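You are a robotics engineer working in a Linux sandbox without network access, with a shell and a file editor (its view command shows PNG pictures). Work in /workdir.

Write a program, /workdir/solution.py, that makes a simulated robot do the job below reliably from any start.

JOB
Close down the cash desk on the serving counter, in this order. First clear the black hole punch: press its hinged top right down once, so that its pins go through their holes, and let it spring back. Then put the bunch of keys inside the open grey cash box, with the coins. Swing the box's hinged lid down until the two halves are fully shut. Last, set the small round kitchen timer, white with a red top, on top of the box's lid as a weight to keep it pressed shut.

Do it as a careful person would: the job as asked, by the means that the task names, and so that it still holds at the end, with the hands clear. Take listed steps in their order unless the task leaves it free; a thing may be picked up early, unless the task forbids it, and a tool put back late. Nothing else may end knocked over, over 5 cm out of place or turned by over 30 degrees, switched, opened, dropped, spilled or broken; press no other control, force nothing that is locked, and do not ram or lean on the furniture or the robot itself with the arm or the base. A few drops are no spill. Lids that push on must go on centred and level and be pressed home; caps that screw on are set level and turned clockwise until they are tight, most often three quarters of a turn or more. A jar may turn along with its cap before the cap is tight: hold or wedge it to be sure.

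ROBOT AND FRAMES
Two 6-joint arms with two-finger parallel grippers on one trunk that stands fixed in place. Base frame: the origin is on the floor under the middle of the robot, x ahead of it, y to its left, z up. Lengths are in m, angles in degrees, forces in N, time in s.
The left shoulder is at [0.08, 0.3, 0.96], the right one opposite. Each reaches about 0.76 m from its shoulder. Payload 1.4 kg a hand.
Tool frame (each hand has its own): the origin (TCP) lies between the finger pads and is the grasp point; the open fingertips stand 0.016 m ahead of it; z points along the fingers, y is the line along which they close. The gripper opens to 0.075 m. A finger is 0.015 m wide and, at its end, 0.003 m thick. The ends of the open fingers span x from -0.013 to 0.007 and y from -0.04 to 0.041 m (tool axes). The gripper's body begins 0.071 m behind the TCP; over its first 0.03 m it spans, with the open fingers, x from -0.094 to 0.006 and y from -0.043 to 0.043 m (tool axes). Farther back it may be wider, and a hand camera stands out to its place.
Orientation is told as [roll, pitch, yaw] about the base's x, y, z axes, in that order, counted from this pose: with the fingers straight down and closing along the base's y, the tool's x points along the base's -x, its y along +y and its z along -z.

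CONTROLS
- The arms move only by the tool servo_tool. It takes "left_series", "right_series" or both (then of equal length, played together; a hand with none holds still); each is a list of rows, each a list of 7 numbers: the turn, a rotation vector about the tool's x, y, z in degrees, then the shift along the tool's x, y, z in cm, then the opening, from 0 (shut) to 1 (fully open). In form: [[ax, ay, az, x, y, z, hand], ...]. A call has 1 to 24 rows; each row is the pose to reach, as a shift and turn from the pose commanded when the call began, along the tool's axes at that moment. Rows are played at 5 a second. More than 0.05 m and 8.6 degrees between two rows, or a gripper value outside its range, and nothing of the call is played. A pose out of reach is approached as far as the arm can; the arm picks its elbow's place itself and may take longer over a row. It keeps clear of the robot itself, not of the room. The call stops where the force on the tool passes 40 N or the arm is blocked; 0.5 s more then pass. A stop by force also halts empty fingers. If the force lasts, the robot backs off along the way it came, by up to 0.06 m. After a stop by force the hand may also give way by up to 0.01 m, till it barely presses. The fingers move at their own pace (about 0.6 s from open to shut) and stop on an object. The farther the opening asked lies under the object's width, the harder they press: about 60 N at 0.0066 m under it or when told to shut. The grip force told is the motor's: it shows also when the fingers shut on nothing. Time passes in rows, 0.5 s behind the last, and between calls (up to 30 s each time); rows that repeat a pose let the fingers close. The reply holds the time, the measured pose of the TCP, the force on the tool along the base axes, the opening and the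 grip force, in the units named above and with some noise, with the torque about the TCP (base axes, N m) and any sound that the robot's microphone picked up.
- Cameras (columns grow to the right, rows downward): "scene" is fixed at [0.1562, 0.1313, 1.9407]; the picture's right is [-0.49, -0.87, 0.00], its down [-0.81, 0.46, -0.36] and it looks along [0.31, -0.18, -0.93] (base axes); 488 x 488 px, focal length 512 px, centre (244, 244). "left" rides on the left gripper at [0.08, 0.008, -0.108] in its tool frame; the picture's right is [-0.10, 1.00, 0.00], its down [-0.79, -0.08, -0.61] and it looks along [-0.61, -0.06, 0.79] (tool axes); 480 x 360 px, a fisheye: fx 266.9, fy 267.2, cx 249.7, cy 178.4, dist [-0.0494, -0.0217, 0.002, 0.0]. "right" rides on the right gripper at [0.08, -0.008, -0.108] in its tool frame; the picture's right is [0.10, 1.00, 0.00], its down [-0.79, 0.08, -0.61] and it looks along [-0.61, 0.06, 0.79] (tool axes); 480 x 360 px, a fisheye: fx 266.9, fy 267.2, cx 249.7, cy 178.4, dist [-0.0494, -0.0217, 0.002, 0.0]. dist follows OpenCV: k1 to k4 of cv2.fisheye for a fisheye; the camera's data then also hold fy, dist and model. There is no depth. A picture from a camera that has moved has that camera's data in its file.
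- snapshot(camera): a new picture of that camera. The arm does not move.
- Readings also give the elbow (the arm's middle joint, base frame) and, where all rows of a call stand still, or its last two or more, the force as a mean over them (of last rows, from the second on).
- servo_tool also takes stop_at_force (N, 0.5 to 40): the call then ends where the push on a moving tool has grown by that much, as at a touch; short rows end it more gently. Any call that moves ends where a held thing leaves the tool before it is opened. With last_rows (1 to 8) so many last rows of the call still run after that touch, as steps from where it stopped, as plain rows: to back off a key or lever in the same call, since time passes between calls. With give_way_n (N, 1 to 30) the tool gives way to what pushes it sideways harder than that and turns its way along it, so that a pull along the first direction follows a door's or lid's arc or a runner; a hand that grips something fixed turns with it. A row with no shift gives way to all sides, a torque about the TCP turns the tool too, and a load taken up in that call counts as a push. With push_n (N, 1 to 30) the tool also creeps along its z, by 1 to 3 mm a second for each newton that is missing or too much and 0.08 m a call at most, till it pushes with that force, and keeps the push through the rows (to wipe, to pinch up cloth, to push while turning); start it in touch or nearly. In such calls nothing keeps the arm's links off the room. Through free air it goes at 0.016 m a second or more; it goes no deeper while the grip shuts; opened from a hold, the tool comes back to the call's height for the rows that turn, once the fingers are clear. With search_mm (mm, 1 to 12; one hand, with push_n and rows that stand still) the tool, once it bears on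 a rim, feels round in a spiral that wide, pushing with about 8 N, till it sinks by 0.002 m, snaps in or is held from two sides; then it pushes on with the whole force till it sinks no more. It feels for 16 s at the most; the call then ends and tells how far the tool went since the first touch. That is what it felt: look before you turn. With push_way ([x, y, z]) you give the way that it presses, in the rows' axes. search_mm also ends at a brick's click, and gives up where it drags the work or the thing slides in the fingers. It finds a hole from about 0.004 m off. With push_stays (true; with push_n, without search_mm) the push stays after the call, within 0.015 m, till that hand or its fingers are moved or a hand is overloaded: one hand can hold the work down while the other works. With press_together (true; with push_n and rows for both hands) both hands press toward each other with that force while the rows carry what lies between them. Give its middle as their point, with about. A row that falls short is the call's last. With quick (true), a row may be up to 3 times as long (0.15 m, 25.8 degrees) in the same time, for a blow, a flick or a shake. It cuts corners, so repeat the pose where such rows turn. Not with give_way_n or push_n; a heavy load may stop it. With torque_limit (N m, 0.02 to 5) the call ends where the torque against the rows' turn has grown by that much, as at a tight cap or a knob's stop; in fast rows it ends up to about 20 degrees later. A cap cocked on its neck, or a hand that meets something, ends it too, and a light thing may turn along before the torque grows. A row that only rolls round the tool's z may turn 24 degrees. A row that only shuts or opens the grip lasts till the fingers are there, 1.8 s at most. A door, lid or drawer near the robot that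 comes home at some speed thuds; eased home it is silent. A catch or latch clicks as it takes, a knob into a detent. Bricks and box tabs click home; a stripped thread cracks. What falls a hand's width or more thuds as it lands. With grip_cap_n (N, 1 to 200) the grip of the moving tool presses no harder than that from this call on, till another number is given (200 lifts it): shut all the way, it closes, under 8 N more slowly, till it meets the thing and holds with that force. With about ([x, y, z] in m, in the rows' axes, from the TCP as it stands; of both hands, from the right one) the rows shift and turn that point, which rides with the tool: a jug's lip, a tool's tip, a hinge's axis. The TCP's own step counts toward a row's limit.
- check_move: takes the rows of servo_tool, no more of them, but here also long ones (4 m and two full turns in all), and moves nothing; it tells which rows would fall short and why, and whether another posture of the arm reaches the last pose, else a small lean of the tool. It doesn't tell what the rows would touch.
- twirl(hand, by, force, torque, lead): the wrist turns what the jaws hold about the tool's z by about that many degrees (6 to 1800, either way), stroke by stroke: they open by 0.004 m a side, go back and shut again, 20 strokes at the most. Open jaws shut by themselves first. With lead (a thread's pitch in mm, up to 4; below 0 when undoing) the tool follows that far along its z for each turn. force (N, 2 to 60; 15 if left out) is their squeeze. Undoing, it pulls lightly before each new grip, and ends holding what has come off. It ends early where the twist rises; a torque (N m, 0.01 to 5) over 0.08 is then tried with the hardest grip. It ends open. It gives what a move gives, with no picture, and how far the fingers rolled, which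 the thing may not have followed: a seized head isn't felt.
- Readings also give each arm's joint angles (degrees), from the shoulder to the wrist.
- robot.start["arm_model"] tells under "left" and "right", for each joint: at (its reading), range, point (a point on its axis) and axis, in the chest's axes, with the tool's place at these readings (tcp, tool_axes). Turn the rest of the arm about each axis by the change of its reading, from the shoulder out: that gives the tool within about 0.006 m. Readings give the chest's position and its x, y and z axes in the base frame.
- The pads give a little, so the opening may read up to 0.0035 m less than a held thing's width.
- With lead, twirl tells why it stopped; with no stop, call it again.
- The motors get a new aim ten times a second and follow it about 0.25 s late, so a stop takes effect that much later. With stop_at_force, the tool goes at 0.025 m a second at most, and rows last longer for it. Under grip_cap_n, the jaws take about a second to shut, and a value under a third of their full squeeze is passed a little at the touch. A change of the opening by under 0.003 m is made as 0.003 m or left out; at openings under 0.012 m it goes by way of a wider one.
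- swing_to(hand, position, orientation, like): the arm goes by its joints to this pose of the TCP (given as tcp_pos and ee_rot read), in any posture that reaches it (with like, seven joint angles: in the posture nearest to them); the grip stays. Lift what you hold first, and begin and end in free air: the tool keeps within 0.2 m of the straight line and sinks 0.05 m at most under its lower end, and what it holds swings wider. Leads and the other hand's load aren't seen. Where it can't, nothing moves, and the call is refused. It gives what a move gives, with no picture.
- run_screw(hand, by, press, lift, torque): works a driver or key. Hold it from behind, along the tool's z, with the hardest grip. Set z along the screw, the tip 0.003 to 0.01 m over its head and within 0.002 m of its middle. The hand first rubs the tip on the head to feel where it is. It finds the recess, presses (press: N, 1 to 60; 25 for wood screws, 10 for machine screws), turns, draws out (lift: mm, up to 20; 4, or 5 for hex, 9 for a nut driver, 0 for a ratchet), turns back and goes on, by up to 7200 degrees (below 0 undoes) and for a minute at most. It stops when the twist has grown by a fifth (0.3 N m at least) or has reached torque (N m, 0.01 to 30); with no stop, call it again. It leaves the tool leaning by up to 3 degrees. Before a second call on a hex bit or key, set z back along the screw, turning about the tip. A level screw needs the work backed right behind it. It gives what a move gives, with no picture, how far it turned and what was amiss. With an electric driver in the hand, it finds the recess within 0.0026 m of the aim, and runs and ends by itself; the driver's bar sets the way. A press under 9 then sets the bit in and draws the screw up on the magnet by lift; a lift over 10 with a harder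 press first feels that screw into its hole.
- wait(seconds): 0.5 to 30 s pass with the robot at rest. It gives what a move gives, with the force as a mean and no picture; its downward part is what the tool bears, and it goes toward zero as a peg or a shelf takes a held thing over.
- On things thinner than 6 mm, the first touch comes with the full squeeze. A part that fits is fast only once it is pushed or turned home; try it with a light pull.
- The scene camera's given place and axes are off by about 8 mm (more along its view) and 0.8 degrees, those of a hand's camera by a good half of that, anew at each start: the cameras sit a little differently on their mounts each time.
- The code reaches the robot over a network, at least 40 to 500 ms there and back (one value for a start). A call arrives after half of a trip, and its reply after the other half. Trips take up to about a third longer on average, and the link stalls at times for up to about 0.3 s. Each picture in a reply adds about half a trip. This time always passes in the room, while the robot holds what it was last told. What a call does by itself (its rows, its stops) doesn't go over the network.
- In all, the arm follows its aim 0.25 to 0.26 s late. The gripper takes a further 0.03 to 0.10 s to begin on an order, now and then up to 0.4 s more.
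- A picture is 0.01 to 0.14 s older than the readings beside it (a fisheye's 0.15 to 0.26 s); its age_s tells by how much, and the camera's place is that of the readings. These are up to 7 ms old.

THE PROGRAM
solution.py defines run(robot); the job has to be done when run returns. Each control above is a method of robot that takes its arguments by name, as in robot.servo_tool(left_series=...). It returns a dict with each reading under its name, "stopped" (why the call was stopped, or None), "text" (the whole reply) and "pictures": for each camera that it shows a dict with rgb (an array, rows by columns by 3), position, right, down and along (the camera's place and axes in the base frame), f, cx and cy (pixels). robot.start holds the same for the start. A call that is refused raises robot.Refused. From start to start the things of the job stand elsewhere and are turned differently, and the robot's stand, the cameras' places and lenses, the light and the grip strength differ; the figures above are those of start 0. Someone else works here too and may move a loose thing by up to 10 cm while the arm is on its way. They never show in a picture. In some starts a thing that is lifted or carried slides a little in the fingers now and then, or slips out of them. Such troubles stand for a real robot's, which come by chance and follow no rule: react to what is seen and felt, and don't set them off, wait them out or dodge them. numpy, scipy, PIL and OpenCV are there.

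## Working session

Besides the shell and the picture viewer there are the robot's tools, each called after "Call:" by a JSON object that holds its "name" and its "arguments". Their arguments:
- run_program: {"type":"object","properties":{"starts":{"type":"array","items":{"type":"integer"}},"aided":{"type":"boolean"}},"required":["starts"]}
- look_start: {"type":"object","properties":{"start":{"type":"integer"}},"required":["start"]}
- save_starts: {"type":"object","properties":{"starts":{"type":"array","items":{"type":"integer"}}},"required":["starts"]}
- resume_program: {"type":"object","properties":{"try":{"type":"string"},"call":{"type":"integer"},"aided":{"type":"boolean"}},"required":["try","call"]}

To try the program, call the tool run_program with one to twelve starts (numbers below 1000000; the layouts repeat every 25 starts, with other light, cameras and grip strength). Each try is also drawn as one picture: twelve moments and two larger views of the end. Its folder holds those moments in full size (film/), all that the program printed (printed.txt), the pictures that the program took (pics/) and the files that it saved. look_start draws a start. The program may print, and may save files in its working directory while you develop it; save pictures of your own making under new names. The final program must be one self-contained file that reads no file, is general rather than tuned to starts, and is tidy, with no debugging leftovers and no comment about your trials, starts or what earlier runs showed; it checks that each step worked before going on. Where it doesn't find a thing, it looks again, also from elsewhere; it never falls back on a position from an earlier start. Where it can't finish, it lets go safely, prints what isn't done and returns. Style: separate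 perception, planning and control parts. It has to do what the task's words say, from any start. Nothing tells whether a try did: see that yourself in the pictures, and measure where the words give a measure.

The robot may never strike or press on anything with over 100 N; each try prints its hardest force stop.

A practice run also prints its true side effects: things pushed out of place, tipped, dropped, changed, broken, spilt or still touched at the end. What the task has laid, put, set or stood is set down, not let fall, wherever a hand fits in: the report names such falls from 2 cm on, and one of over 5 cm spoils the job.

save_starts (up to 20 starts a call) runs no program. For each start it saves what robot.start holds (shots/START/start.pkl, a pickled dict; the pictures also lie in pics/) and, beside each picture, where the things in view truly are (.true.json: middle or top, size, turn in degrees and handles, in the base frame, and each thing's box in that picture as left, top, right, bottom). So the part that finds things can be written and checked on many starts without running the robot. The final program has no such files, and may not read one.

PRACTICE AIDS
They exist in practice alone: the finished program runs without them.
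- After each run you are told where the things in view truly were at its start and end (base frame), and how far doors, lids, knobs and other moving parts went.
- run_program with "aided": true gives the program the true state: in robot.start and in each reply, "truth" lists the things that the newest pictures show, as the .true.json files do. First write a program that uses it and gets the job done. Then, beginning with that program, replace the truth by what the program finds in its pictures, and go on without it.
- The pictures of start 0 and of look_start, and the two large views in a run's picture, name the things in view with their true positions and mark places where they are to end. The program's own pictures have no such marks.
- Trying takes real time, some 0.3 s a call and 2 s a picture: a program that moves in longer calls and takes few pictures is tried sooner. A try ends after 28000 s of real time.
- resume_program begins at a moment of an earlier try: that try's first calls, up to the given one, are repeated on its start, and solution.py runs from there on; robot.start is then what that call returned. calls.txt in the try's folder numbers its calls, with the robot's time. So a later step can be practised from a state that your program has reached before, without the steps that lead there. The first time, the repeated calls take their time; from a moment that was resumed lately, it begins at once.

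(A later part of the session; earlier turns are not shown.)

```bash
cd /workdir; cat src/f_plans.py src/g_arm.py
```

```text
KEY_OPENING = 0.021
LOOK_OPENING = 0.062
TIMER_BESIDE = 0.042
LID_BITE = 0.016
# Frames on the lid's free edges: x along the edge, y inward, z out of the lid's top.
LID_EDGES = ([standing(side * BOX_HALF[0], v, 0, 90 * side) for side in (1, -1) for v in (-0.058, -0.03)]
             + [standing(u, -BOX_HALF[1], 0) for u in (-0.095, -0.055, 0.055, 0.095)])


@dataclass
class Plan:
    """Tool poses for one hand, from the approach on, and what they cost (infinite: no plan)."""
    hand: str = None
    poses: Pose = None
    cost: float = np.inf


def cheapest(plans):
    return min(plans, key=lambda plan: plan.cost, default=Plan())


def shortage(value, ample, tight, least):
    """A cost that is 0 from `ample` on, has risen to 4 at `tight` and is infinite below `least`."""
    return np.where(value < least, np.inf, 4 * (np.maximum(ample - value, 0) / (ample - tight)) ** 2)


def path_costs(arm, paths, cost, width, blocks, touchable=(), load=None, gap=0.005, only_best=False):
    """Add to the cost of each path (candidate, pose) what it lacks in reach and in room.

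    `width` is the opening, for all poses of a path or for each.
    """
    widths = np.broadcast_to(width, paths.p.shape[1])
    bound = cost + shortage(arm.slack(paths).min(1), 7.0, 1.0, 0.5)
    order = np.argsort(bound)[:np.isfinite(bound).sum()]
    total = np.full(len(bound), np.inf)
    for first in range(0, len(order), 200):
        part = order[first:first + 200]
        if only_best and bound[part[0]] >= total.min():
            break
        room = np.min([arm.clearance(paths[part, i], w, blocks, touchable, load) for i, w in enumerate(widths)], axis=0)
        total[part] = bound[part] + shortage(room, gap + 0.015, gap, gap - 0.007)
    return total


def best_path(arm, paths, *arguments, **options):
    cost = path_costs(arm, paths, *arguments, only_best=True, **options)
    return Plan(arm.hand, paths[cost.argmin()], cost.min())


def with_sequel(plans, sequel):
    """The plan that is cheapest together with what has to follow it."""
    best = Plan()
    for plan in sorted(plans, key=lambda plan: plan.cost):
        if plan.cost < best.cost:
            best = cheapest([best, replace(plan, cost=plan.cost + sequel(plan).cost)])
    return best


def resting_on(pose, points, level):
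    """The poses moved up or down till the lowest of these tool points is at `level`."""
    return pose.shifted((level - pose.apply(points)[..., 2].min(-1))[..., None] * UP)


def share_in_view(desk, poses, points):
    """Which share of the points a hand's camera sees below its fingers and past the lid."""
    x, y, z = np.moveaxis(poses.inverse().apply(points) - CAMERA_IN_TOOL, -1, 0)
    seen = (x < 0) & (-x < 0.75 * z) & (np.abs(y) < z)
    if desk.box is not None:
        lid = (desk.box @ lid_pose(desk.lid)).inverse()
        eye, ends = lid.apply(poses.at(CAMERA_IN_TOOL))[:, None], lid.apply(points)
        crossing = ends + (eye - ends) * ends[:, 2:] / (ends[:, 2:] - eye[..., 2:])
        seen &= (eye[..., 2] * ends[:, 2] > -1e-6) | np.any(np.abs(crossing[..., :2]) > BOX_HALF + 0.005, axis=-1)
    return seen.mean(1)


def plan_views(arm, desk, points, distances, count):
    """Poses, unlike each other, from which the hand's camera sees these points."""
    tries, middle = 30000, points.mean(0)
    axes = pointing(arm.bearing(middle) + RNG.uniform(-75, 75, tries), RNG.uniform(0, 65, tries), RNG.uniform(-100, 100, tries))
    ahead = RNG.uniform([-0.04, -0.1, distances[0]], [0.04, 0.1, distances[1]], (tries, 3))
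    poses = Pose(middle - (axes @ ahead[..., None])[..., 0], axes)
    poses = poses[arm.slack(poses) > 3]
    share = share_in_view(desk, poses, points)
    cost = shortage(share, 0.95, 0.65, 0.4) + (np.abs(arm.joints(poses)[:, 4:]).sum(1) / 110) ** 2
    cost = path_costs(arm, poses[:, None], cost, FULL_OPENING, desk.in_transit(), gap=0.025)
    joints, chosen, novelty = arm.joints(poses), [], 0.0
    while len(chosen) < count and np.isfinite(cost.min()):
        chosen.append(np.argmin(cost - novelty))
        novelty = np.linalg.norm(joints[:, None] - joints[chosen], axis=-1).min(1).clip(0, 70) / 20
        cost[chosen[-1]] = np.inf
    return [poses[i] for i in chosen]


def plan_press(arm, desk, point, stroke, *pressed):
    """Shut fingers that look at `point`, touch it and push it by `stroke`."""
    swing, tilt, roll = combinations(np.arange(-40, 41, 10.0), np.arange(0, 61, 3.0), np.arange(-90, 91, 30.0))
    axes = pointing(arm.bearing(point) + swing, tilt, roll)
    touch = resting_on(Pose(point - axes @ TIP, axes), finger_points(0.0).reshape(-1, 3), point[2])
    paths = stack([touch.backed(0.04).shifted(0.01 * UP), touch.shifted(0.015 * UP), touch, touch.shifted(stroke)], 1)
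    cost = tilt / 15 + (swing / 25) ** 2 + np.abs(roll) / 30
    return best_path(arm, paths, cost, 0.0, desk.blocks(*pressed), desk.only(*pressed))


def plan_punch_press(arm, desk):
    button = desk.punch.at(PUNCH_BUTTON)
    return plan_press(arm, desk, button, (desk.punch @ lever_pose(PUNCH_STROKE)).at(PUNCH_BUTTON) - button, "punch")


def plan_lid_press(arm, desk):
    spots = (desk.box @ lid_pose(0.0)).apply(np.array([(u, -0.058, LID_THICK) for u in (0.0, -0.04, 0.04)]))
    plans = [plan_press(arm, desk, spot, -0.002 * UP, "lid", "walls") for spot in spots]
    return cheapest(replace(plan, cost=plan.cost + extra) for plan, extra in zip(plans, (0, 1, 1)))


def plan_key_drop(arm, desk, keys_in_tool):
    """Lower the held keys onto the floor of the box, about as level as they lay."""
    u, v, heading, pitch, lean, slant = combinations(
        np.arange(-0.066, 0.07, 0.022), np.arange(-0.024, 0.025, 0.016), np.arange(-180, 180, 12.0),
        (-12, 0, 12), (-12, 0, 12), (0.0, 0.7))
    axes = turn(2, heading) @ keys_in_tool.R.T @ turn(1, pitch) @ turn(0, lean)
    load = keys_in_tool.apply(KEY_OUTLINE)
    down = Pose(desk.box.apply(np.c_[u, v, 0 * u]) - axes @ keys_in_tool.p, axes)
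    down = resting_on(down, load, desk.box.p[2] + COIN_TOP_Z)
    way = UP - slant[:, None] * axes[..., 2] * [1, 1, 0] / np.maximum(np.abs(axes[:, 2, 2:]), 0.5)
    paths = stack([down.shifted(height * way) for height in (0.075, 0.04, 0.0)], 1)
    cost = (u / 0.08) ** 2 + (v / 0.05) ** 2 + (pitch / 12) ** 2 + (lean / 12) ** 2
    return best_path(arm, paths, cost, (LOOK_OPENING, KEY_OPENING, KEY_OPENING), desk.blocks("counter"), desk.only("counter"), load)


def plan_key_grasp(arm, desk):
    """Fingertips either side of the uppermost key's blade, such that the hand fits the box too."""
    blade = desk.keys @ KEY_BLADE
    twist, lean = combinations(np.arange(-15, 16, 5.0), np.arange(-30, 31, 5.0))
    plans = []
    for tilt, flip in product(np.arange(-40, 61, 10.0), (0, 180)):
        axes = pointing(blade.yaw + twist + flip, tilt + 0 * twist, lean=lean)
        lowest = TIP + [np.clip(0.0007 + 0.00013 * tilt, -0.003, 0.0045), 0, 0]
        grasp = Pose(blade.at(KEY_THICK / 2 * UP) - axes @ lowest, axes)
        grasp = resting_on(grasp, finger_points(KEY_OPENING)[:, :4].reshape(-1, 3), blade.p[2])
        cost = (twist / 10) ** 2 + abs(tilt - 5) / 25 + (lean / 12) ** 2 + (lean / 20) ** 4
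        paths = stack([grasp.backed(0.03).shifted(height * UP) for height in (0.035, 0.01)] + [grasp.shifted(0.02 * UP), grasp], 1)
        widths = (LOOK_OPENING, LOOK_OPENING, KEY_OPENING, KEY_OPENING)
        plans.append(best_path(arm, paths, cost, widths, desk.blocks("counter"), desk.only("counter")))
    return with_sequel(plans, lambda plan: plan_key_drop(arm, desk, plan.poses[-1].inverse() @ desk.keys))


def plan_timer_drop(arm, desk, timer_in_tool):
    """Stand the held timer on the shut lid, beside the handle, and draw the fingers back."""
    u, v, heading = combinations(np.arange(-0.07, 0.071, 0.01), (-TIMER_BESIDE, TIMER_BESIDE), np.arange(-180, 180, 7.5))
    spots = (desk.box @ lid_pose(0.0)).apply(np.c_[u, v, np.full(len(u), LID_THICK)])
    down = Pose(spots, turn(2, heading)) @ timer_in_tool.inverse()
    paths = stack([down.shifted(0.035 * UP), down, down.backed(0.04), down.backed(0.075)], 1)
    return best_path(arm, paths, (u / 0.02) ** 2 + 2.0 * (v > 0), FULL_OPENING, desk.blocks("lid", "walls", "timer"), desk.only("lid", "walls"))


def plan_timer_grasp(arm, desk):
    """A grasp round the timer's steel base with which it can also be stood on the lid."""
    swing = np.arange(-72, 73, 4.0)
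    plans = []
    for tilt, height in zip(*combinations(np.arange(15, 56, 2.5), (0.025, 0.03, 0.035))):
        axes = pointing(arm.bearing(desk.timer.p) + swing, tilt + 0 * swing)
        grasp = Pose(np.tile(desk.timer.p + height * UP, (len(swing), 1)), axes)
        paths = stack([grasp.backed(0.075), grasp.backed(0.04), grasp, grasp.shifted(0.03 * UP)], 1)
        cost = (swing / 50) ** 2 + tilt / 60 + ((height - 0.025) / 0.008) ** 2
        plans.append(best_path(arm, paths, cost, FULL_OPENING, desk.blocks("counter", "timer"), desk.only("counter", "timer")))
    return with_sequel(plans, lambda plan: plan_timer_drop(arm, desk, plan.poses[2].inverse() @ desk.timer))


def lid_forks(edge, axes, pushing):
    """Tool poses with the open fingers round this edge of the lid, and the play that they leave it.

    `pushing` runs from 1 (the upper finger lies on the lid) to 0 (the lid lies on the lower one).
    """
    local = finger_points(FULL_OPENING) @ (axes.swapaxes(1, 2) @ edge.R)[:, None]
    order = np.argsort(local[:, :, :4, 2].mean(2), axis=1)
    lower, upper = (local[np.arange(len(local)), order[:, i]] for i in (0, 1))
    inward = LID_BITE - np.minimum(lower[:, :4, 1].mean(1), upper[:, :4, 1].mean(1) + 0.03 * (pushing == 0))
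    roof = np.where(upper[..., 1] + inward[:, None] > -0.004, upper[..., 2], 1).min(1)
    floor = np.where(lower[..., 1] + inward[:, None] > -0.004, lower[..., 2], -1).max(1)
    play = roof - floor - LID_THICK
    rise = -floor - pushing * np.minimum(play, 0.06)
    return Pose(edge.apply(np.c_[0 * rise, inward, rise]), axes), play


def plan_lid_lead(arm, desk, edge, last):
    """Fork one edge of the lid, lead it down to the angle `last` and slide out from under it."""
    swing, tilt, roll = combinations(np.arange(-75, 76, 12.5), np.arange(20, 96, 12.5), np.arange(-120, 121, 15.0))
    axes = pointing(arm.bearing(desk.box.p) + swing, tilt, roll)
    angles = np.linspace(desk.lid, last, 2 + int(abs(desk.lid - last) / 7.5))
    layers, total = [], 0.0
    for angle in angles:
        frame = desk.box @ lid_pose(angle) @ edge
        poses, play = lid_forks(frame, axes, np.clip((angle - 50) / 25, 0, 1) if layers else 0.5)
        outside = poses.shifted(-0.035 * unit(frame.R[:, 1] * [1, 1, 0]))
        paths = stack([poses.backed(0.06)] * (not layers) + [poses] + [outside, outside.backed(0.03)] * int(angle == last), 1)
        cost = path_costs(arm, paths, shortage(play, 0.03, 0.014, 0.012), FULL_OPENING, desk.blocks("lid", "handle"),
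                          [desk.lid_block(angle)], gap=0.008)
        usable = np.isfinite(cost)
        if not usable.any():
            return Plan()
        joints, came_from = arm.joints(poses[usable]), np.zeros(usable.sum(), int)
        if layers:
            steps = np.linalg.norm(joints[:, None] - layers[-1][1], axis=-1)
            ways = total + np.where(steps < 40, (steps / 20) ** 2, np.inf)
            came_from, total = ways.argmin(1), ways.min(1)
        total = total + cost[usable]
        layers.append((paths[usable], joints, came_from))
    chain, index = [], total.argmin()
    for paths, _, came_from in layers[::-1]:
        chain, index = list(paths[index]) + chain, came_from[index]
    return Plan(arm.hand, stack(chain), total.min())


def plan_lid_swing(arm, desk):
    """The best way to ease the lid down; the farther it is led, the better."""
    best = Plan()
    for last, extra in ((11.0, 0.0), (16.0, 6.0), (28.0, 25.0), (50.0, 60.0)):
        if extra < best.cost:
            plan = cheapest(plan_lid_lead(arm, desk, edge, last) for edge in LID_EDGES)
            best = cheapest([best, replace(plan, cost=plan.cost + extra)])
    return best


# ======================================================================================
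# Control
# ======================================================================================

class Trouble(Exception):
    """A step cannot go on as planned."""


class Arm:
    """Moves one arm and keeps its last readings."""

    def __init__(self, robot, hand):
        self.robot, self.hand = robot, hand
        self.model = ArmModel(hand)
        self.reply = robot.start
        self.aim = self.reading
        self.opening = FULL_OPENING
        first_view = View(robot.start["pictures"][hand])
        self.told_mount = self.reading.inverse() @ first_view.pose
        self.mount = find_mount(first_view, self.reading, self.width)
        self.heard = ""

    @property
    def reading(self):
        axes = Rotation.from_euler("xyz", self.reply[f"{self.hand}_ee_rot"], degrees=True).as_matrix()
        return Pose(np.array(self.reply[f"{self.hand}_tcp_pos"]), axes @ FINGERS_DOWN)

    @property
    def pose(self):
        return self.model.true(self.reading)

    @property
    def width(self):
        return self.reply[f"{self.hand}_width"]

    @property
    def force(self):
        return np.linalg.norm(self.reply[f"{self.hand}_contact_force"])

    @property
    def lag(self):
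        """How far the tool has stayed from its command; the soft joints press in proportion."""
        return self.reading.p - self.aim.p

    @property
    def holding(self):
        return self.opening == 0.0 and self.width > 0.004

    def play(self, aims, opening=None, **options):
        """Command these poses, row by row; tells whether all rows ran."""
        if opening is not None:
            self.opening = opening
        for first in range(0, len(aims), 24):
            part = aims[first:first + 24]
            steps = [self.aim.inverse() @ aim for aim in part]
            rows = [[*to_rotvec(s.R).tolist(), *(100 * s.p).tolist(), float(self.opening / FULL_OPENING)] for s in steps]
            self.reply = self.robot.servo_tool(**{f"{self.hand}_series": rows}, **options)
            self.heard += "".join(line for line in self.reply["text"].splitlines() if line.startswith("heard"))
            self.aim = self.reading if self.reply["stopped"] else part[-1]
            if self.reply["stopped"]:
                return False
        return True

    def go_on(self, aims, opening=None):
        if not self.play(aims, opening):
            raise Trouble(f"the {self.hand} arm was stopped: {self.reply['stopped']}")

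    def follow(self, poses, step=0.008, opening=None, rest=1, lift=0.0):
        """Go through these true poses on straight lines; `lift` makes up for the arm's sag."""
        aims = [self.aim]
        for pose in poses:
            aims += between(aims[-1], self.model.read(pose).shifted(lift * UP), step, min(600 * step, 7.5))
        self.go_on(aims[1:] + aims[-1:] * rest, opening)

    def travel(self, goal, blocks, opening=None, load=None):
        """Go to `goal` through free air."""
        corners = plan_route(self.model, self.pose, goal, max(self.width, opening or 0.0), blocks, load)
        if corners is None:
            raise Trouble(f"the {self.hand} arm has no free way")
        lift = 0.004 if load is None else np.clip(-self.lag[2], 0.008, 0.025)
        for leg in zip(corners, corners[1:]):
            count = 1 + int(np.linalg.norm((leg[1] - leg[0]) * JOINT_LEVERS) / 0.02 + np.abs(leg[1] - leg[0]).max() / 20)
            self.follow(self.model.pose(joint_path(np.array(leg), count)), 0.028, opening, lift=lift)

    def slide(self, goal, tolerance=0.005, opening=None):
        """Make a short, straight move to `goal`, guided by the readings; stop short rather than force it."""
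        for _ in range(4 + int(apart(self.pose, goal)[0] / 0.02)):
            miss, swing = goal.p - self.pose.p, to_rotvec(goal.R @ self.pose.R.T)
            distance = np.linalg.norm(miss)
            if distance < tolerance and np.linalg.norm(swing) < 1.5 and opening in (None, self.opening):
                return
            shift = miss * (min(0.9, 0.025 / distance) if distance > 0.008 else 0.7)
            self.go_on(between(self.aim, Pose(self.aim.p + shift, from_rotvec(0.8 * swing) @ self.aim.R), 0.007, 3.0), opening)
            if np.linalg.norm(self.lag) > 0.035:
                raise Trouble(f"the {self.hand} hand met something on its way")

    def sink(self, goal, depth, enough, step=0.005, slope=np.zeros(3)):
        """Go down in small steps over `goal`, at most to `depth` below it, till enough() holds.

        Gives how far below the goal the tool has been.
        """
        deepest = goal.p[2] - self.pose.p[2]
        for _ in range(40):
            log("    sink", f"below {1000 * deepest:.1f} lag {1000 * self.lag[2]:.1f} force {self.force:.1f}", 1000 * (goal.p + slope * max(deepest, 0) - self.pose.p)[:2])
            aside = (goal.p + slope * max(deepest, 0) - self.pose.p) * [0.4, 0.4, 0]
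            if enough() or deepest >= depth or not self.play(between(self.aim, self.aim.shifted(aside - step * UP), 0.004, 3.0)):
                break
            deepest = max(deepest, goal.p[2] - self.pose.p[2])
        return deepest

    def touch_down(self, goal, depth):
        """Come down onto a surface that is expected at `goal`; tells whether it was felt there."""
        self.slide(goal.shifted(0.011 * UP), 0.002)
        borne = max(self.lag[2] + 0.006, 0.009)
        return -0.009 < self.sink(goal, depth, lambda: self.lag[2] > borne) < depth

    def grip(self, force):
        """Shut the fingers gently, then squeeze."""
        self.play([self.aim] * 6, 0.0, grip_cap_n=7)
        self.play([self.aim] * 2, 0.0, grip_cap_n=force)

    def release(self, opening):
        self.play([self.aim] * 3, opening, grip_cap_n=200)

    def view(self):
        """A new picture of the hand's camera, with its own fingers masked, and the tool's pose."""
        view = View(self.robot.snapshot(camera=self.hand)["pictures"][self.hand])
        tool = self.model.true(view.pose @ self.told_mount.inverse())
        view.pose = tool @ self.mount
        view.cover([solid.moved(tool) for solid in hand_solids(self.width)], 4)
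        return view, tool
```

```bash
cd /workdir; cat src/h_job.py; cat work/debug.py work/build.sh work/dev.py work/ed.py
```

```text
class Job:
    """The steps of the job, each with its looks and its checks."""
    SURE = {"box": 0.38, "punch": 0.25, "timer": 0.3, "keys": 0.29}

    def __init__(self, robot):
        self.robot = robot
        self.arms = {hand: Arm(robot, hand) for hand in SIDES}
        self.desk = Desk()
        self.scene_fix = None
        self.picked_at = None
        self.latched = False

    # ---- Looking ---------------------------------------------------------------------

    def scene_view(self):
        view = View(self.robot.snapshot(camera="scene")["pictures"]["scene"])
        if self.scene_fix is not None:
            view.pose = self.scene_fix @ view.pose
        for arm in self.arms.values():
            view.cover([solid.moved(arm.pose) for solid in hand_solids(arm.width)], 3)
            view.cover_balls(*arm.model.balls(arm.pose))
        return view

    def sure(self, name, sighting):
        log("  see", name, 1000 * sighting.pose.p, f"{sighting.pose.yaw:.1f} match {sighting.match:.2f} share {sighting.share:.2f}")
        return sighting.merit >= self.SURE[name]

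    def spot(self, name, view, doubt=1e-5):
        """Search a whole view for a thing and note its place; gives its pose as seen, or None."""
        desk, level = self.desk, COUNTER_Z
        if name == "box":
            sighting, lid = find_box(view, colour_edges(view), desk.box)
            desk.lid = lid if sighting.merit >= self.SURE[name] else desk.lid
        elif name == "punch":
            sighting = find_punch(view)
        elif name == "keys":
            sighting = find_keys(view, colour_edges(view), level, doubt)
        else:
            level = COUNTER_Z + LID_TOP_Z
            sighting = find_timer(view, level, doubt)
            if desk.lid > 0.0 or not desk.over_box(sighting.pose, 0.015):
                level = COUNTER_Z
                sighting = find_timer(view, level, doubt)
        if not self.sure(name, sighting):
            return None
        setattr(desk, name, upright(sighting.pose, level))
        desk.extend()
        return sighting.pose

    def survey(self):
        """Find the things from above, with both arms out of the way."""
        self.park()
        view, desk = self.scene_view(), self.desk
        box = self.spot("box", view)
        if box is None:
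            self.search_for("box")
        elif self.scene_fix is None:
            self.scene_fix = desk.box @ box.inverse()
            view.pose = self.scene_fix @ view.pose
        log("  lid", desk.lid)
        desk.timer = desk.keys = None
        self.spot("timer", view)
        if desk.lid > 0.0:
            self.spot("keys", view)
        view.cover([part.moved(desk.box) for part in box_parts(desk.lid)[0]], 1)
        self.spot("punch", view)

    def search_for(self, name):
        """Look over the counter with the hands' cameras for a thing that the scene camera misses."""
        for y in (-0.35, -0.5, -0.2, -0.05, 0.1, 0.25, 0.4)[::-1 if name in ("punch", "timer") else 1]:
            arm = self.arms["left" if y > 0 else "right"]
            patch = circle(0.09, 0.0, 8) + [0.53, y, COUNTER_Z]
            for pose in plan_views(arm.model, self.desk, patch, (0.22, 0.36) if name == "box" else (0.12, 0.24), 2):
                self.park(but=arm)
                arm.travel(pose, self.desk.in_transit(), FULL_OPENING)
                if self.spot(name, arm.view()[0], 0.006) is not None:
                    return
        raise Trouble(f"the {name} cannot be found")

    def calibrate(self):
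        """Look at the box from several sides with each hand, and learn how the arms misread their poses."""
        desk, looks = self.desk, []
        rims = np.vstack([sample_line(rim, 0.04, True)[0] for rim in box_parts(desk.lid)[1][:2]])
        box = desk.box
        desk.doubt = 0.015
        for hand, arm in self.arms.items():
            good = 0
            self.park(but=arm)
            for pose in plan_views(arm.model, desk, desk.box.apply(rims), (0.08, 0.22), 6):
                arm.travel(pose, desk.in_transit())
                view, tool = arm.view()
                spread = [1.5] * 3 + [0.005] * 3 if good else [2.5] * 3 + [0.012] * 3
                seen = track_box(view, colour_edges(view), box, desk.lid, spread, tool.p, starts=3)
                look = (hand, arm.model.joints(tool), seen.pose.inverse() @ tool)
                models, place, misfit = calibrate(looks + [look], desk.box)
                log("  cal", hand, f"match {seen.match:.2f} share {seen.share:.2f} misfit {misfit:.1f}", 1000 * place.p[:2], models[hand].joint_error)
                if seen.merit > self.SURE["box"] and misfit < 4.5:
                    looks.append(look)
                    arm.model, box, good = models[hand], place, good + 1
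                if good == 3:
                    break
            if good < 2:
                raise Trouble(f"the {hand} camera does not find the box where it was")
        models, box, _ = calibrate(looks, desk.box)
        for hand, arm in self.arms.items():
            arm.model = models[hand]
        correction = box @ desk.box.inverse()
        if self.scene_fix is not None:
            self.scene_fix = correction @ self.scene_fix
        self.desk = Desk(box, desk.lid, *(None if pose is None else correction @ pose for pose in (desk.punch, desk.timer, desk.keys)))
        self.desk.extend()

    def look_at_box(self, arm, load=None):
        """The box's pose as this arm has it. Where its camera sees too little, the scene camera has to agree."""
        desk = self.desk
        view, tool = arm.view()
        if load is not None:
            view.cover([Solid(tool.apply(load))], 4)
        sighting = track_box(view, colour_edges(view), desk.box, desk.lid, [0.7, 0.7, 1.2, 0.005, 0.005, 0.005], tool.p, starts=2)
        near = apart(sighting.pose @ desk.box.inverse() @ tool, tool)[0] < 0.02
        if not (self.sure("box", sighting) and near):
            view = self.scene_view()
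            above = track_box(view, colour_edges(view), desk.box, desk.lid, flat_spread(0.004, 1.0))
            if not self.sure("box", above) or apart(above.pose, desk.box)[0] > 0.008:
                raise Trouble("the cash box is not where it was")
        return sighting.pose if near and sighting.merit > 0.25 else desk.box

    def look_at(self, arm, name, believed):
        """A thing's pose as this arm has it."""
        if name == "box":
            return self.look_at_box(arm)
        view, _ = arm.view()
        if name == "keys":
            sighting = find_keys(view, colour_edges(view), believed.p[2], 0.004)
        else:
            sighting = track_punch(view, believed) if name == "punch" else track_timer(view, believed, 0.006, 0.01)
        if not self.sure(name, sighting):
            raise Trouble(f"the hand does not see the {name} as expected")
        return sighting.pose

    def look_at_held_timer(self, arm, believed):
        """How the timer sits in the fingers now."""
        view, tool = arm.view()
        sighting = track_timer(view, tool @ believed, 0.005, 5.0)
        log("  held", 1000 * (tool.inverse() @ sighting.pose).p, to_rotvec(sighting.pose.R)[:2], arm.width, 1000 * arm.lag)
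        if not self.sure("timer", sighting):
            raise Trouble("the timer is not seen in the fingers")
        return tool.inverse() @ sighting.pose

    # ---- Moving ----------------------------------------------------------------------

    def park(self, but=None):
        for hand, arm in self.arms.items():
            rest = Pose(np.array([0.23, 0.42 * SIDES[hand], 1.02]), pointing(20 * SIDES[hand], 15))
            if arm is but or apart(arm.pose, rest)[0] < 0.04:
                continue
            if arm.reply is self.robot.start:
                arm.follow([arm.pose.shifted([-0.02, 0, 0.04]), rest], 0.025)
            else:
                arm.travel(rest, self.desk.in_transit(), FULL_OPENING)

    def close_in(self, name, planner, opening):
        """Bring a hand to the first pose of the best plan for a thing, and look at the thing from there.

        Gives the arm, the thing's pose as seen and the plan's poses in the thing's frame.
        """
        if getattr(self.desk, name) is None:
            self.search_for(name)
        for _ in range(4):
            plan = cheapest(planner(arm.model, self.desk) for arm in self.arms.values())
            if plan.poses is None:
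                raise Trouble(f"no hand can get at the {name}")
            arm, believed = self.arms[plan.hand], getattr(self.desk, name)
            log("  plan", name, plan.hand, f"cost {plan.cost:.1f}", arm.model.joints(plan.poses[-1]))
            self.park(but=arm)
            arm.travel(plan.poses[0], self.desk.in_transit(), opening)
            seen = self.look_at(arm, name, believed)
            shift, swing = apart(upright(seen, believed.p[2]), believed)
            if name == "box" or (shift < 0.012 and swing < 8):
                return arm, seen, believed.inverse() @ plan.poses
            setattr(self.desk, name, upright(seen, believed.p[2]))
            self.desk.extend()
        raise Trouble(f"the place of the {name} keeps changing")

    def pick_up(self, arm, force, width, height):
        """Grip what is between the fingers, check that it is as wide as it should be, and lift it."""
        opening, place = arm.opening, arm.pose
        arm.grip(force)
        log("  grip", arm.width)
        if abs(arm.width - width) > 0.0035:
            arm.release(opening)
            raise Trouble("the fingers have not got the right hold")
        self.picked_at = place
        arm.slide(place.shifted(height * UP))

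    def carry_to_box(self, arm, plan, load):
        """Take the held thing to the plan's first pose; gives the plan's poses fitted to the box as seen from there."""
        if plan.poses is None:
            raise Trouble("there is no room to set the load down")
        arm.travel(plan.poses[0], self.desk.in_transit(), load=load)
        if not arm.holding:
            raise Trouble("the fingers have lost their load")
        return self.look_at_box(arm, load) @ self.desk.box.inverse() @ plan.poses

    def recover(self):
        """Put back what a hand still holds, draw both hands clear and look at the desk again."""
        for arm in self.arms.values():
            if arm.holding:
                arm.travel(self.picked_at.shifted(0.03 * UP), self.desk.in_transit(), load=cuboid((-0.03, 0.03), (-0.03, 0.03), (0.02,)))
                arm.touch_down(self.picked_at, 0.015)
                arm.release(min(arm.width + 0.013, FULL_OPENING))
            if arm.pose.p[0] > 0.33 and arm.pose.p[2] < COUNTER_Z + 0.06:
                arm.follow([arm.pose.shifted(0.008 * UP).backed(0.04)])
        self.survey()

    # ---- The steps -------------------------------------------------------------------

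    def get_ready(self):
        self.survey()
        self.calibrate()
        for name in ("punch", "timer"):
            if getattr(self.desk, name) is None:
                self.search_for(name)

    def clear_punch(self):
        arm, punch, poses = self.close_in("punch", plan_punch_press, 0.0)
        above, over, touch, pressed = punch @ poses
        arm.slide(over, 0.002)
        arm.heard = ""

        def at_its_stop():
            return "thud" in arm.heard and touch.p[2] - arm.pose.p[2] > 0.014

        stroke = pressed.p - touch.p
        depth = arm.sink(touch, 0.029, lambda: at_its_stop() or arm.force > 35, 0.009, stroke / -stroke[2])
        went_down = at_its_stop() or depth > 0.026
        if at_its_stop() and arm.force < 28:
            arm.play([arm.aim.shifted(-0.006 * UP)] * 2)
        arm.follow([over, above])
        if not went_down:
            raise Trouble("the punch's top has not gone right down")

    def stow_keys(self):
        if self.desk.keys is None:
            self.search_for("keys")
        if self.desk.over_box(self.desk.keys, 0.0):
            return
        arm, keys, (_, near, over, grasp) = self.close_in("keys", plan_key_grasp, LOOK_OPENING)
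        arm.slide(keys @ near)
        keys = self.look_at(arm, "keys", keys)
        shift, swing = apart(arm.pose, keys @ near)
        if shift > 0.015 or swing > 10:
            raise Trouble("the keys have moved")
        arm.slide(keys @ over, opening=KEY_OPENING)
        if not arm.touch_down(keys @ grasp, 0.014):
            raise Trouble("the fingers do not find the counter")
        self.pick_up(arm, 30, KEY_BLADE_WIDTH, 0.025)
        plan = plan_key_drop(arm.model, self.desk, grasp.inverse())
        above, over, down = self.carry_to_box(arm, plan, grasp.inverse().apply(KEY_OUTLINE))
        arm.slide(over)
        arm.touch_down(down, 0.006)
        log("  release", arm.width, 1000 * (arm.pose.p - down.p))
        if arm.holding and arm.pose.p[2] > down.p[2] + 0.02:
            raise Trouble("the keys do not reach the box's floor")
        arm.release(KEY_OPENING)
        arm.follow([arm.pose.shifted(0.015 * UP), over, above])
        arm.release(LOOK_OPENING)
        if not self.desk.over_box(self.spot("keys", arm.view()[0], 0.006), 0.0):
            raise Trouble("the keys are not seen in the box")

    def swing_lid(self):
        if self.desk.lid == 0.0:
            return
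        arm, box, poses = self.close_in("box", plan_lid_swing, FULL_OPENING)
        poses = box @ poses
        arm.heard = ""
        arm.slide(poses[1])
        arm.view()  # DEBUG
        for i in range(2, len(poses.p), 4):
            arm.follow(poses[i:i + 4], 0.008, rest=0)
            log("   lid", 1000 * arm.lag, arm.force, arm.heard)
            arm.view()  # DEBUG
        self.latched = "click" in arm.heard
        self.desk.lid = 0.0
        self.survey()
        if self.desk.lid > 0.0:
            raise Trouble("the lid has stayed up")

    def latch_lid(self):
        if self.latched:
            return
        arm, box, poses = self.close_in("box", plan_lid_press, 0.0)
        above, over, touch, _ = box @ poses
        arm.slide(over)
        arm.heard = ""
        depth = arm.sink(touch, 0.02, lambda: "click" in arm.heard or arm.force > 30, 0.008)
        arm.follow([over, above])
        if "click" not in arm.heard and depth < -0.002:
            raise Trouble("the lid does not go fully shut")

    def weight_lid(self):
        if self.desk.timer is None:
            self.search_for("timer")
        if self.desk.over_box(self.desk.timer, 0.015):
            return
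        arm, timer, (_, _, grasp, _) = self.close_in("timer", plan_timer_grasp, FULL_OPENING)
        for back in (0.048, 0.0):
            goal = (timer @ grasp).backed(back)
            arm.slide(goal, 0.0025)
            timer = self.look_at(arm, "timer", timer)
            if apart(timer @ grasp.backed(back), goal)[0] > 0.012:
                raise Trouble("the timer has moved")
        held = arm.pose.inverse() @ timer
        log("  miss", 1000 * (held.p - grasp.inverse().p))
        self.pick_up(arm, 30, 2 * TIMER_RADIUS - 0.001, 0.03)
        self.desk.timer = None
        held = self.look_at_held_timer(arm, Pose(held.p * [1, 0, 1], held.R))
        poses = self.carry_to_box(arm, plan_timer_drop(arm.model, self.desk, held), held.apply(TIMER.points[::3]))
        planned, held = held, self.look_at_held_timer(arm, held)
        _, down, _, clear = poses.shifted(poses[1].at(planned.p) - poses[1].at(held.p))
        if not arm.touch_down(down, 0.015):
            raise Trouble("the timer does not find the lid")
        arm.view()  # DEBUG
        arm.release(FULL_OPENING)
        self.desk.timer = upright(arm.pose @ held)
        arm.follow([arm.pose.shifted(0.004 * UP), clear], lift=0.004)
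        self.survey()
        if not self.desk.over_box(self.desk.timer, 0.015):
            raise Trouble("the timer is not seen on the lid")


def attempt(job, step, tries=6):
    """Carry out a step, getting clear and looking again after each trouble; tells whether it was done."""
    for remaining in range(tries, -1, -1):
        try:
            if remaining < tries:
                job.recover()
            if remaining:
                step()
                return True
        except (Trouble, job.robot.Refused) as trouble:
            print(f"{step.__name__}: {trouble}")
            log("  TROUBLE", trouble)
    return False


def run(robot):
    job = Job(robot)
    watch(job)
    steps = ((job.get_ready, "finding the things"), (job.clear_punch, "clearing the punch"),
             (job.stow_keys, "putting the keys in the box"), (job.swing_lid, "swinging the lid down"),
             (job.latch_lid, "pressing the lid home"), (job.weight_lid, "setting the timer on the lid"))
    try:
        for index, (step, _) in enumerate(steps):
            log("  STEP", step.__name__)
            if not attempt(job, step):
                print("Not done: " + "; ".join(name for _, name in steps[index:]) + ".")
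                return
        print("The cash desk is closed down.")
    finally:
        dump(job)


import pickle, copy
np.set_printoptions(precision=1, suppress=True, linewidth=200)
VIEWS, LINES, CLOCK, MOVES = [], [], [0], []
def log(*a):
    line = " ".join(f"{x:.4g}" if isinstance(x, float) else str(x) for x in a)
    LINES.append(f"[{CLOCK[0]}] " + line)
    if not line.startswith("  "): print(LINES[-1])
def watch(job):
    class Spy:
        def __init__(s, r): s.r = r; s.start = r.start; s.Refused = r.Refused
        def __getattr__(s, n):
            def f(**k):
                CLOCK[0] += 1; r = getattr(s.r, n)(**k)
                if r.get("stopped"): log("STOPPED", r["stopped"])
                for l in r.get("text", "").splitlines():
                    if l.startswith("heard"): log(l)
                if n == "snapshot":
                    c = k["camera"]; a = job.arms.get(c)
                    VIEWS.append(dict(n=CLOCK[0], cam=c, pic=r["pictures"][c], truth=r.get("truth"), fix=(np.zeros(3), np.eye(3)) if job.scene_fix is None else (job.scene_fix.p, job.scene_fix.R),
                        desk={k: (v.p, v.R) if isinstance(v, Pose) else v for k, v in vars(job.desk).items()},
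                        arms={h: dict(read=(a.reading.p, a.reading.R), err=a.model.joint_error, base=a.model.base, width=a.width,
                                      mount=(a.mount.p, a.mount.R), told=(a.told_mount.p, a.told_mount.R)) for h, a in job.arms.items()}))
                return r
            return f
    def spy_play(arm):
        play = arm.play
        def f(aims, *a, **k):
            first = arm.aim; ok = play(aims, *a, **k)
            MOVES.append(dict(n=CLOCK[0], hand=arm.hand, first=(first.p, first.R), aims=[(q.p, q.R) for q in aims], read=(arm.reading.p, arm.reading.R),
                              force=arm.force, width=arm.width, ok=ok, joints=arm.reply[arm.hand + "_joint angles"]))
            return ok
        arm.play = f
    for a in job.arms.values(): spy_play(a)
    job.robot = Spy(job.robot)
    for a in job.arms.values(): a.robot = job.robot
def dump(job):
    pickle.dump(MOVES, open("moves.pkl", "wb")); pickle.dump(VIEWS, open("views.pkl", "wb")); open("log.txt", "w").write("\n".join(LINES) + "\n")
cd /workdir; cat src/*.py work/debug.py $1 > solution.py; python3 -c "import ast;ast.parse(open('solution.py').read())"; python3 -m pyflakes solution.py 2>/dev/null | head
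import sys,pickle,json,glob,time,os
import numpy as np, cv2
sys.path.insert(0,'/workdir/work')
def loadsrc(g,upto='z'):
    for f in sorted(glob.glob('/workdir/src/*.py')):
        if os.path.basename(f)[0]<=upto: exec(compile(open(f).read(),f,'exec'),g)
def start(s): return pickle.load(open(f'/workdir/shots/{s}/start.pkl','rb'))
def things(lst):
    o={'coins':[]}
    for t in lst:
        if t['name']=='coin': o['coins'].append(t['centre'])
        elif 'centre' in t: o[t['name']]=t
    return o
def true(s): return things(json.load(open(f'/workdir/shots/{s}/pics/000_scene.true.json'))['things'])
def log(n): return pickle.load(open(glob.glob(f'/workdir/runs/{n:03d}_*/log.pkl')[0],'rb'))
def dots(view,pts,k=2,im=None,col=(0,255,0),gamma=1.0):
    if im is None: im=cv2.resize((255*(view.rgb/255.)**gamma).astype(np.uint8),None,fx=k,fy=k,interpolation=cv2.INTER_CUBIC)
    for u in view.project(np.asarray(pts,float).reshape(-1,3)):
        x,y=((u+0.5)*k-0.5).round().astype(int)
        im[max(y,0):max(y+2,0),max(x,0):max(x+2,0)]=col
    return im
def show(ims,cols,name='a'):
    h=max(i.shape[0] for i in ims); w=max(i.shape[1] for i in ims); o=[]
    for i in ims:
        c=np.zeros((h,w,3),np.uint8); c[:i.shape[0],:i.shape[1]]=i if i.ndim==3 else i[...,None]; o.append(c)
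    while len(o)%cols: o.append(0*o[0])
    cv2.imwrite(f'/workdir/work/{name}.png',np.vstack([np.hstack(o[i:i+cols]) for i in range(0,len(o),cols)])[...,::-1])
def rundir(n,s=None): return glob.glob(f'/workdir/runs/{n:03d}_start{"*" if s is None else s}')[0]
def views(n,s=None): return pickle.load(open(rundir(n,s)+'/views.pkl','rb'))
def rebuild(g,V):
    """View (masked, posed as in the program), tool, desk"""
    Pose=g['Pose']; v=g['View'](V['pic']); d=g['Desk'](**{k:(Pose(*x) if isinstance(x,tuple) else x) for k,x in V['desk'].items()})
    ms={}
    for h,a in V['arms'].items():
        m=g['ArmModel'](h,a['err']); m.base=a['base']; ms[h]=m
    if V['cam']=='scene':
        v.pose=Pose(*V['fix'])@v.pose
        for h,a in V['arms'].items():
            t=ms[h].true(Pose(*a['read'])); v.cover([s.moved(t) for s in g['hand_solids'](a['width'])],3); v.cover_balls(*ms[h].balls(t))
        return v,None,d
    a=V['arms'][V['cam']]; t=ms[V['cam']].true(v.pose@Pose(*a['told']).inverse()); v.pose=t@Pose(*a['mount'])
    v.cover([s.moved(t) for s in g['hand_solids'](a['width'])],4)
    return v,t,d
def log(*a): pass
def sub(f,a,b,n=1):
    s=open(f).read(); assert s.count(a)>=1,(f,a); open(f,'w').write(s.replace(a,b) if n==0 else s.replace(a,b,n))
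def cut(f,a,b,new):
    s=open(f).read(); i=s.index(a); j=s.index(b,i) if b else len(s); open(f,'w').write(s[:i]+new+s[j:])
```

```bash
cd /workdir; sh work/build.sh; cat work/t_scene.py
```

```text
from t_plan import *
# scene finders on saved starts, arms masked at their start poses
for s in map(int,sys.argv[1:]):
    S=start(s); v=View(S['pictures']['scene']); D=desk_of(s)
    for h in SIDES:
        R=Rotation.from_euler('xyz',S[h+'_ee_rot'],degrees=True).as_matrix()@FINGERS_DOWN; P=Pose(np.array(S[h+'_tcp_pos']),R)
        v.cover([x.moved(P) for x in hand_solids(.075)],3); v.cover_balls(*A[h].balls(P))
    t=time.time(); E=colour_edges(v); b,_=find_box(v,E); fix=D.box@b.pose.inverse(); v.pose=fix@v.pose
    kin=find_keys(v,E,.884)
    v.cover([p.moved(D.box) for p in box_parts(105)[0]],1)
    o=f'{s:2d} box {b.merit:.2f} {1000*np.linalg.norm(b.pose.p-D.box.p):.0f} {(b.pose.yaw-D.box.yaw+180)%360-180:.0f}'
    for n,k in (('punch',find_punch(v)),('timer',find_timer(v,.88)),('keys',find_keys(v,E,.88)),('keys',kin)):
        T=getattr(D,n); o+=f' | {n} {k.merit:.2f} '+('?' if T is None else f'{1000*np.linalg.norm(k.pose.p-T.p):.0f}')
    print(o,D.over_box(kin.pose,0),f'{time.time()-t:.1f}s',flush=True)
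```

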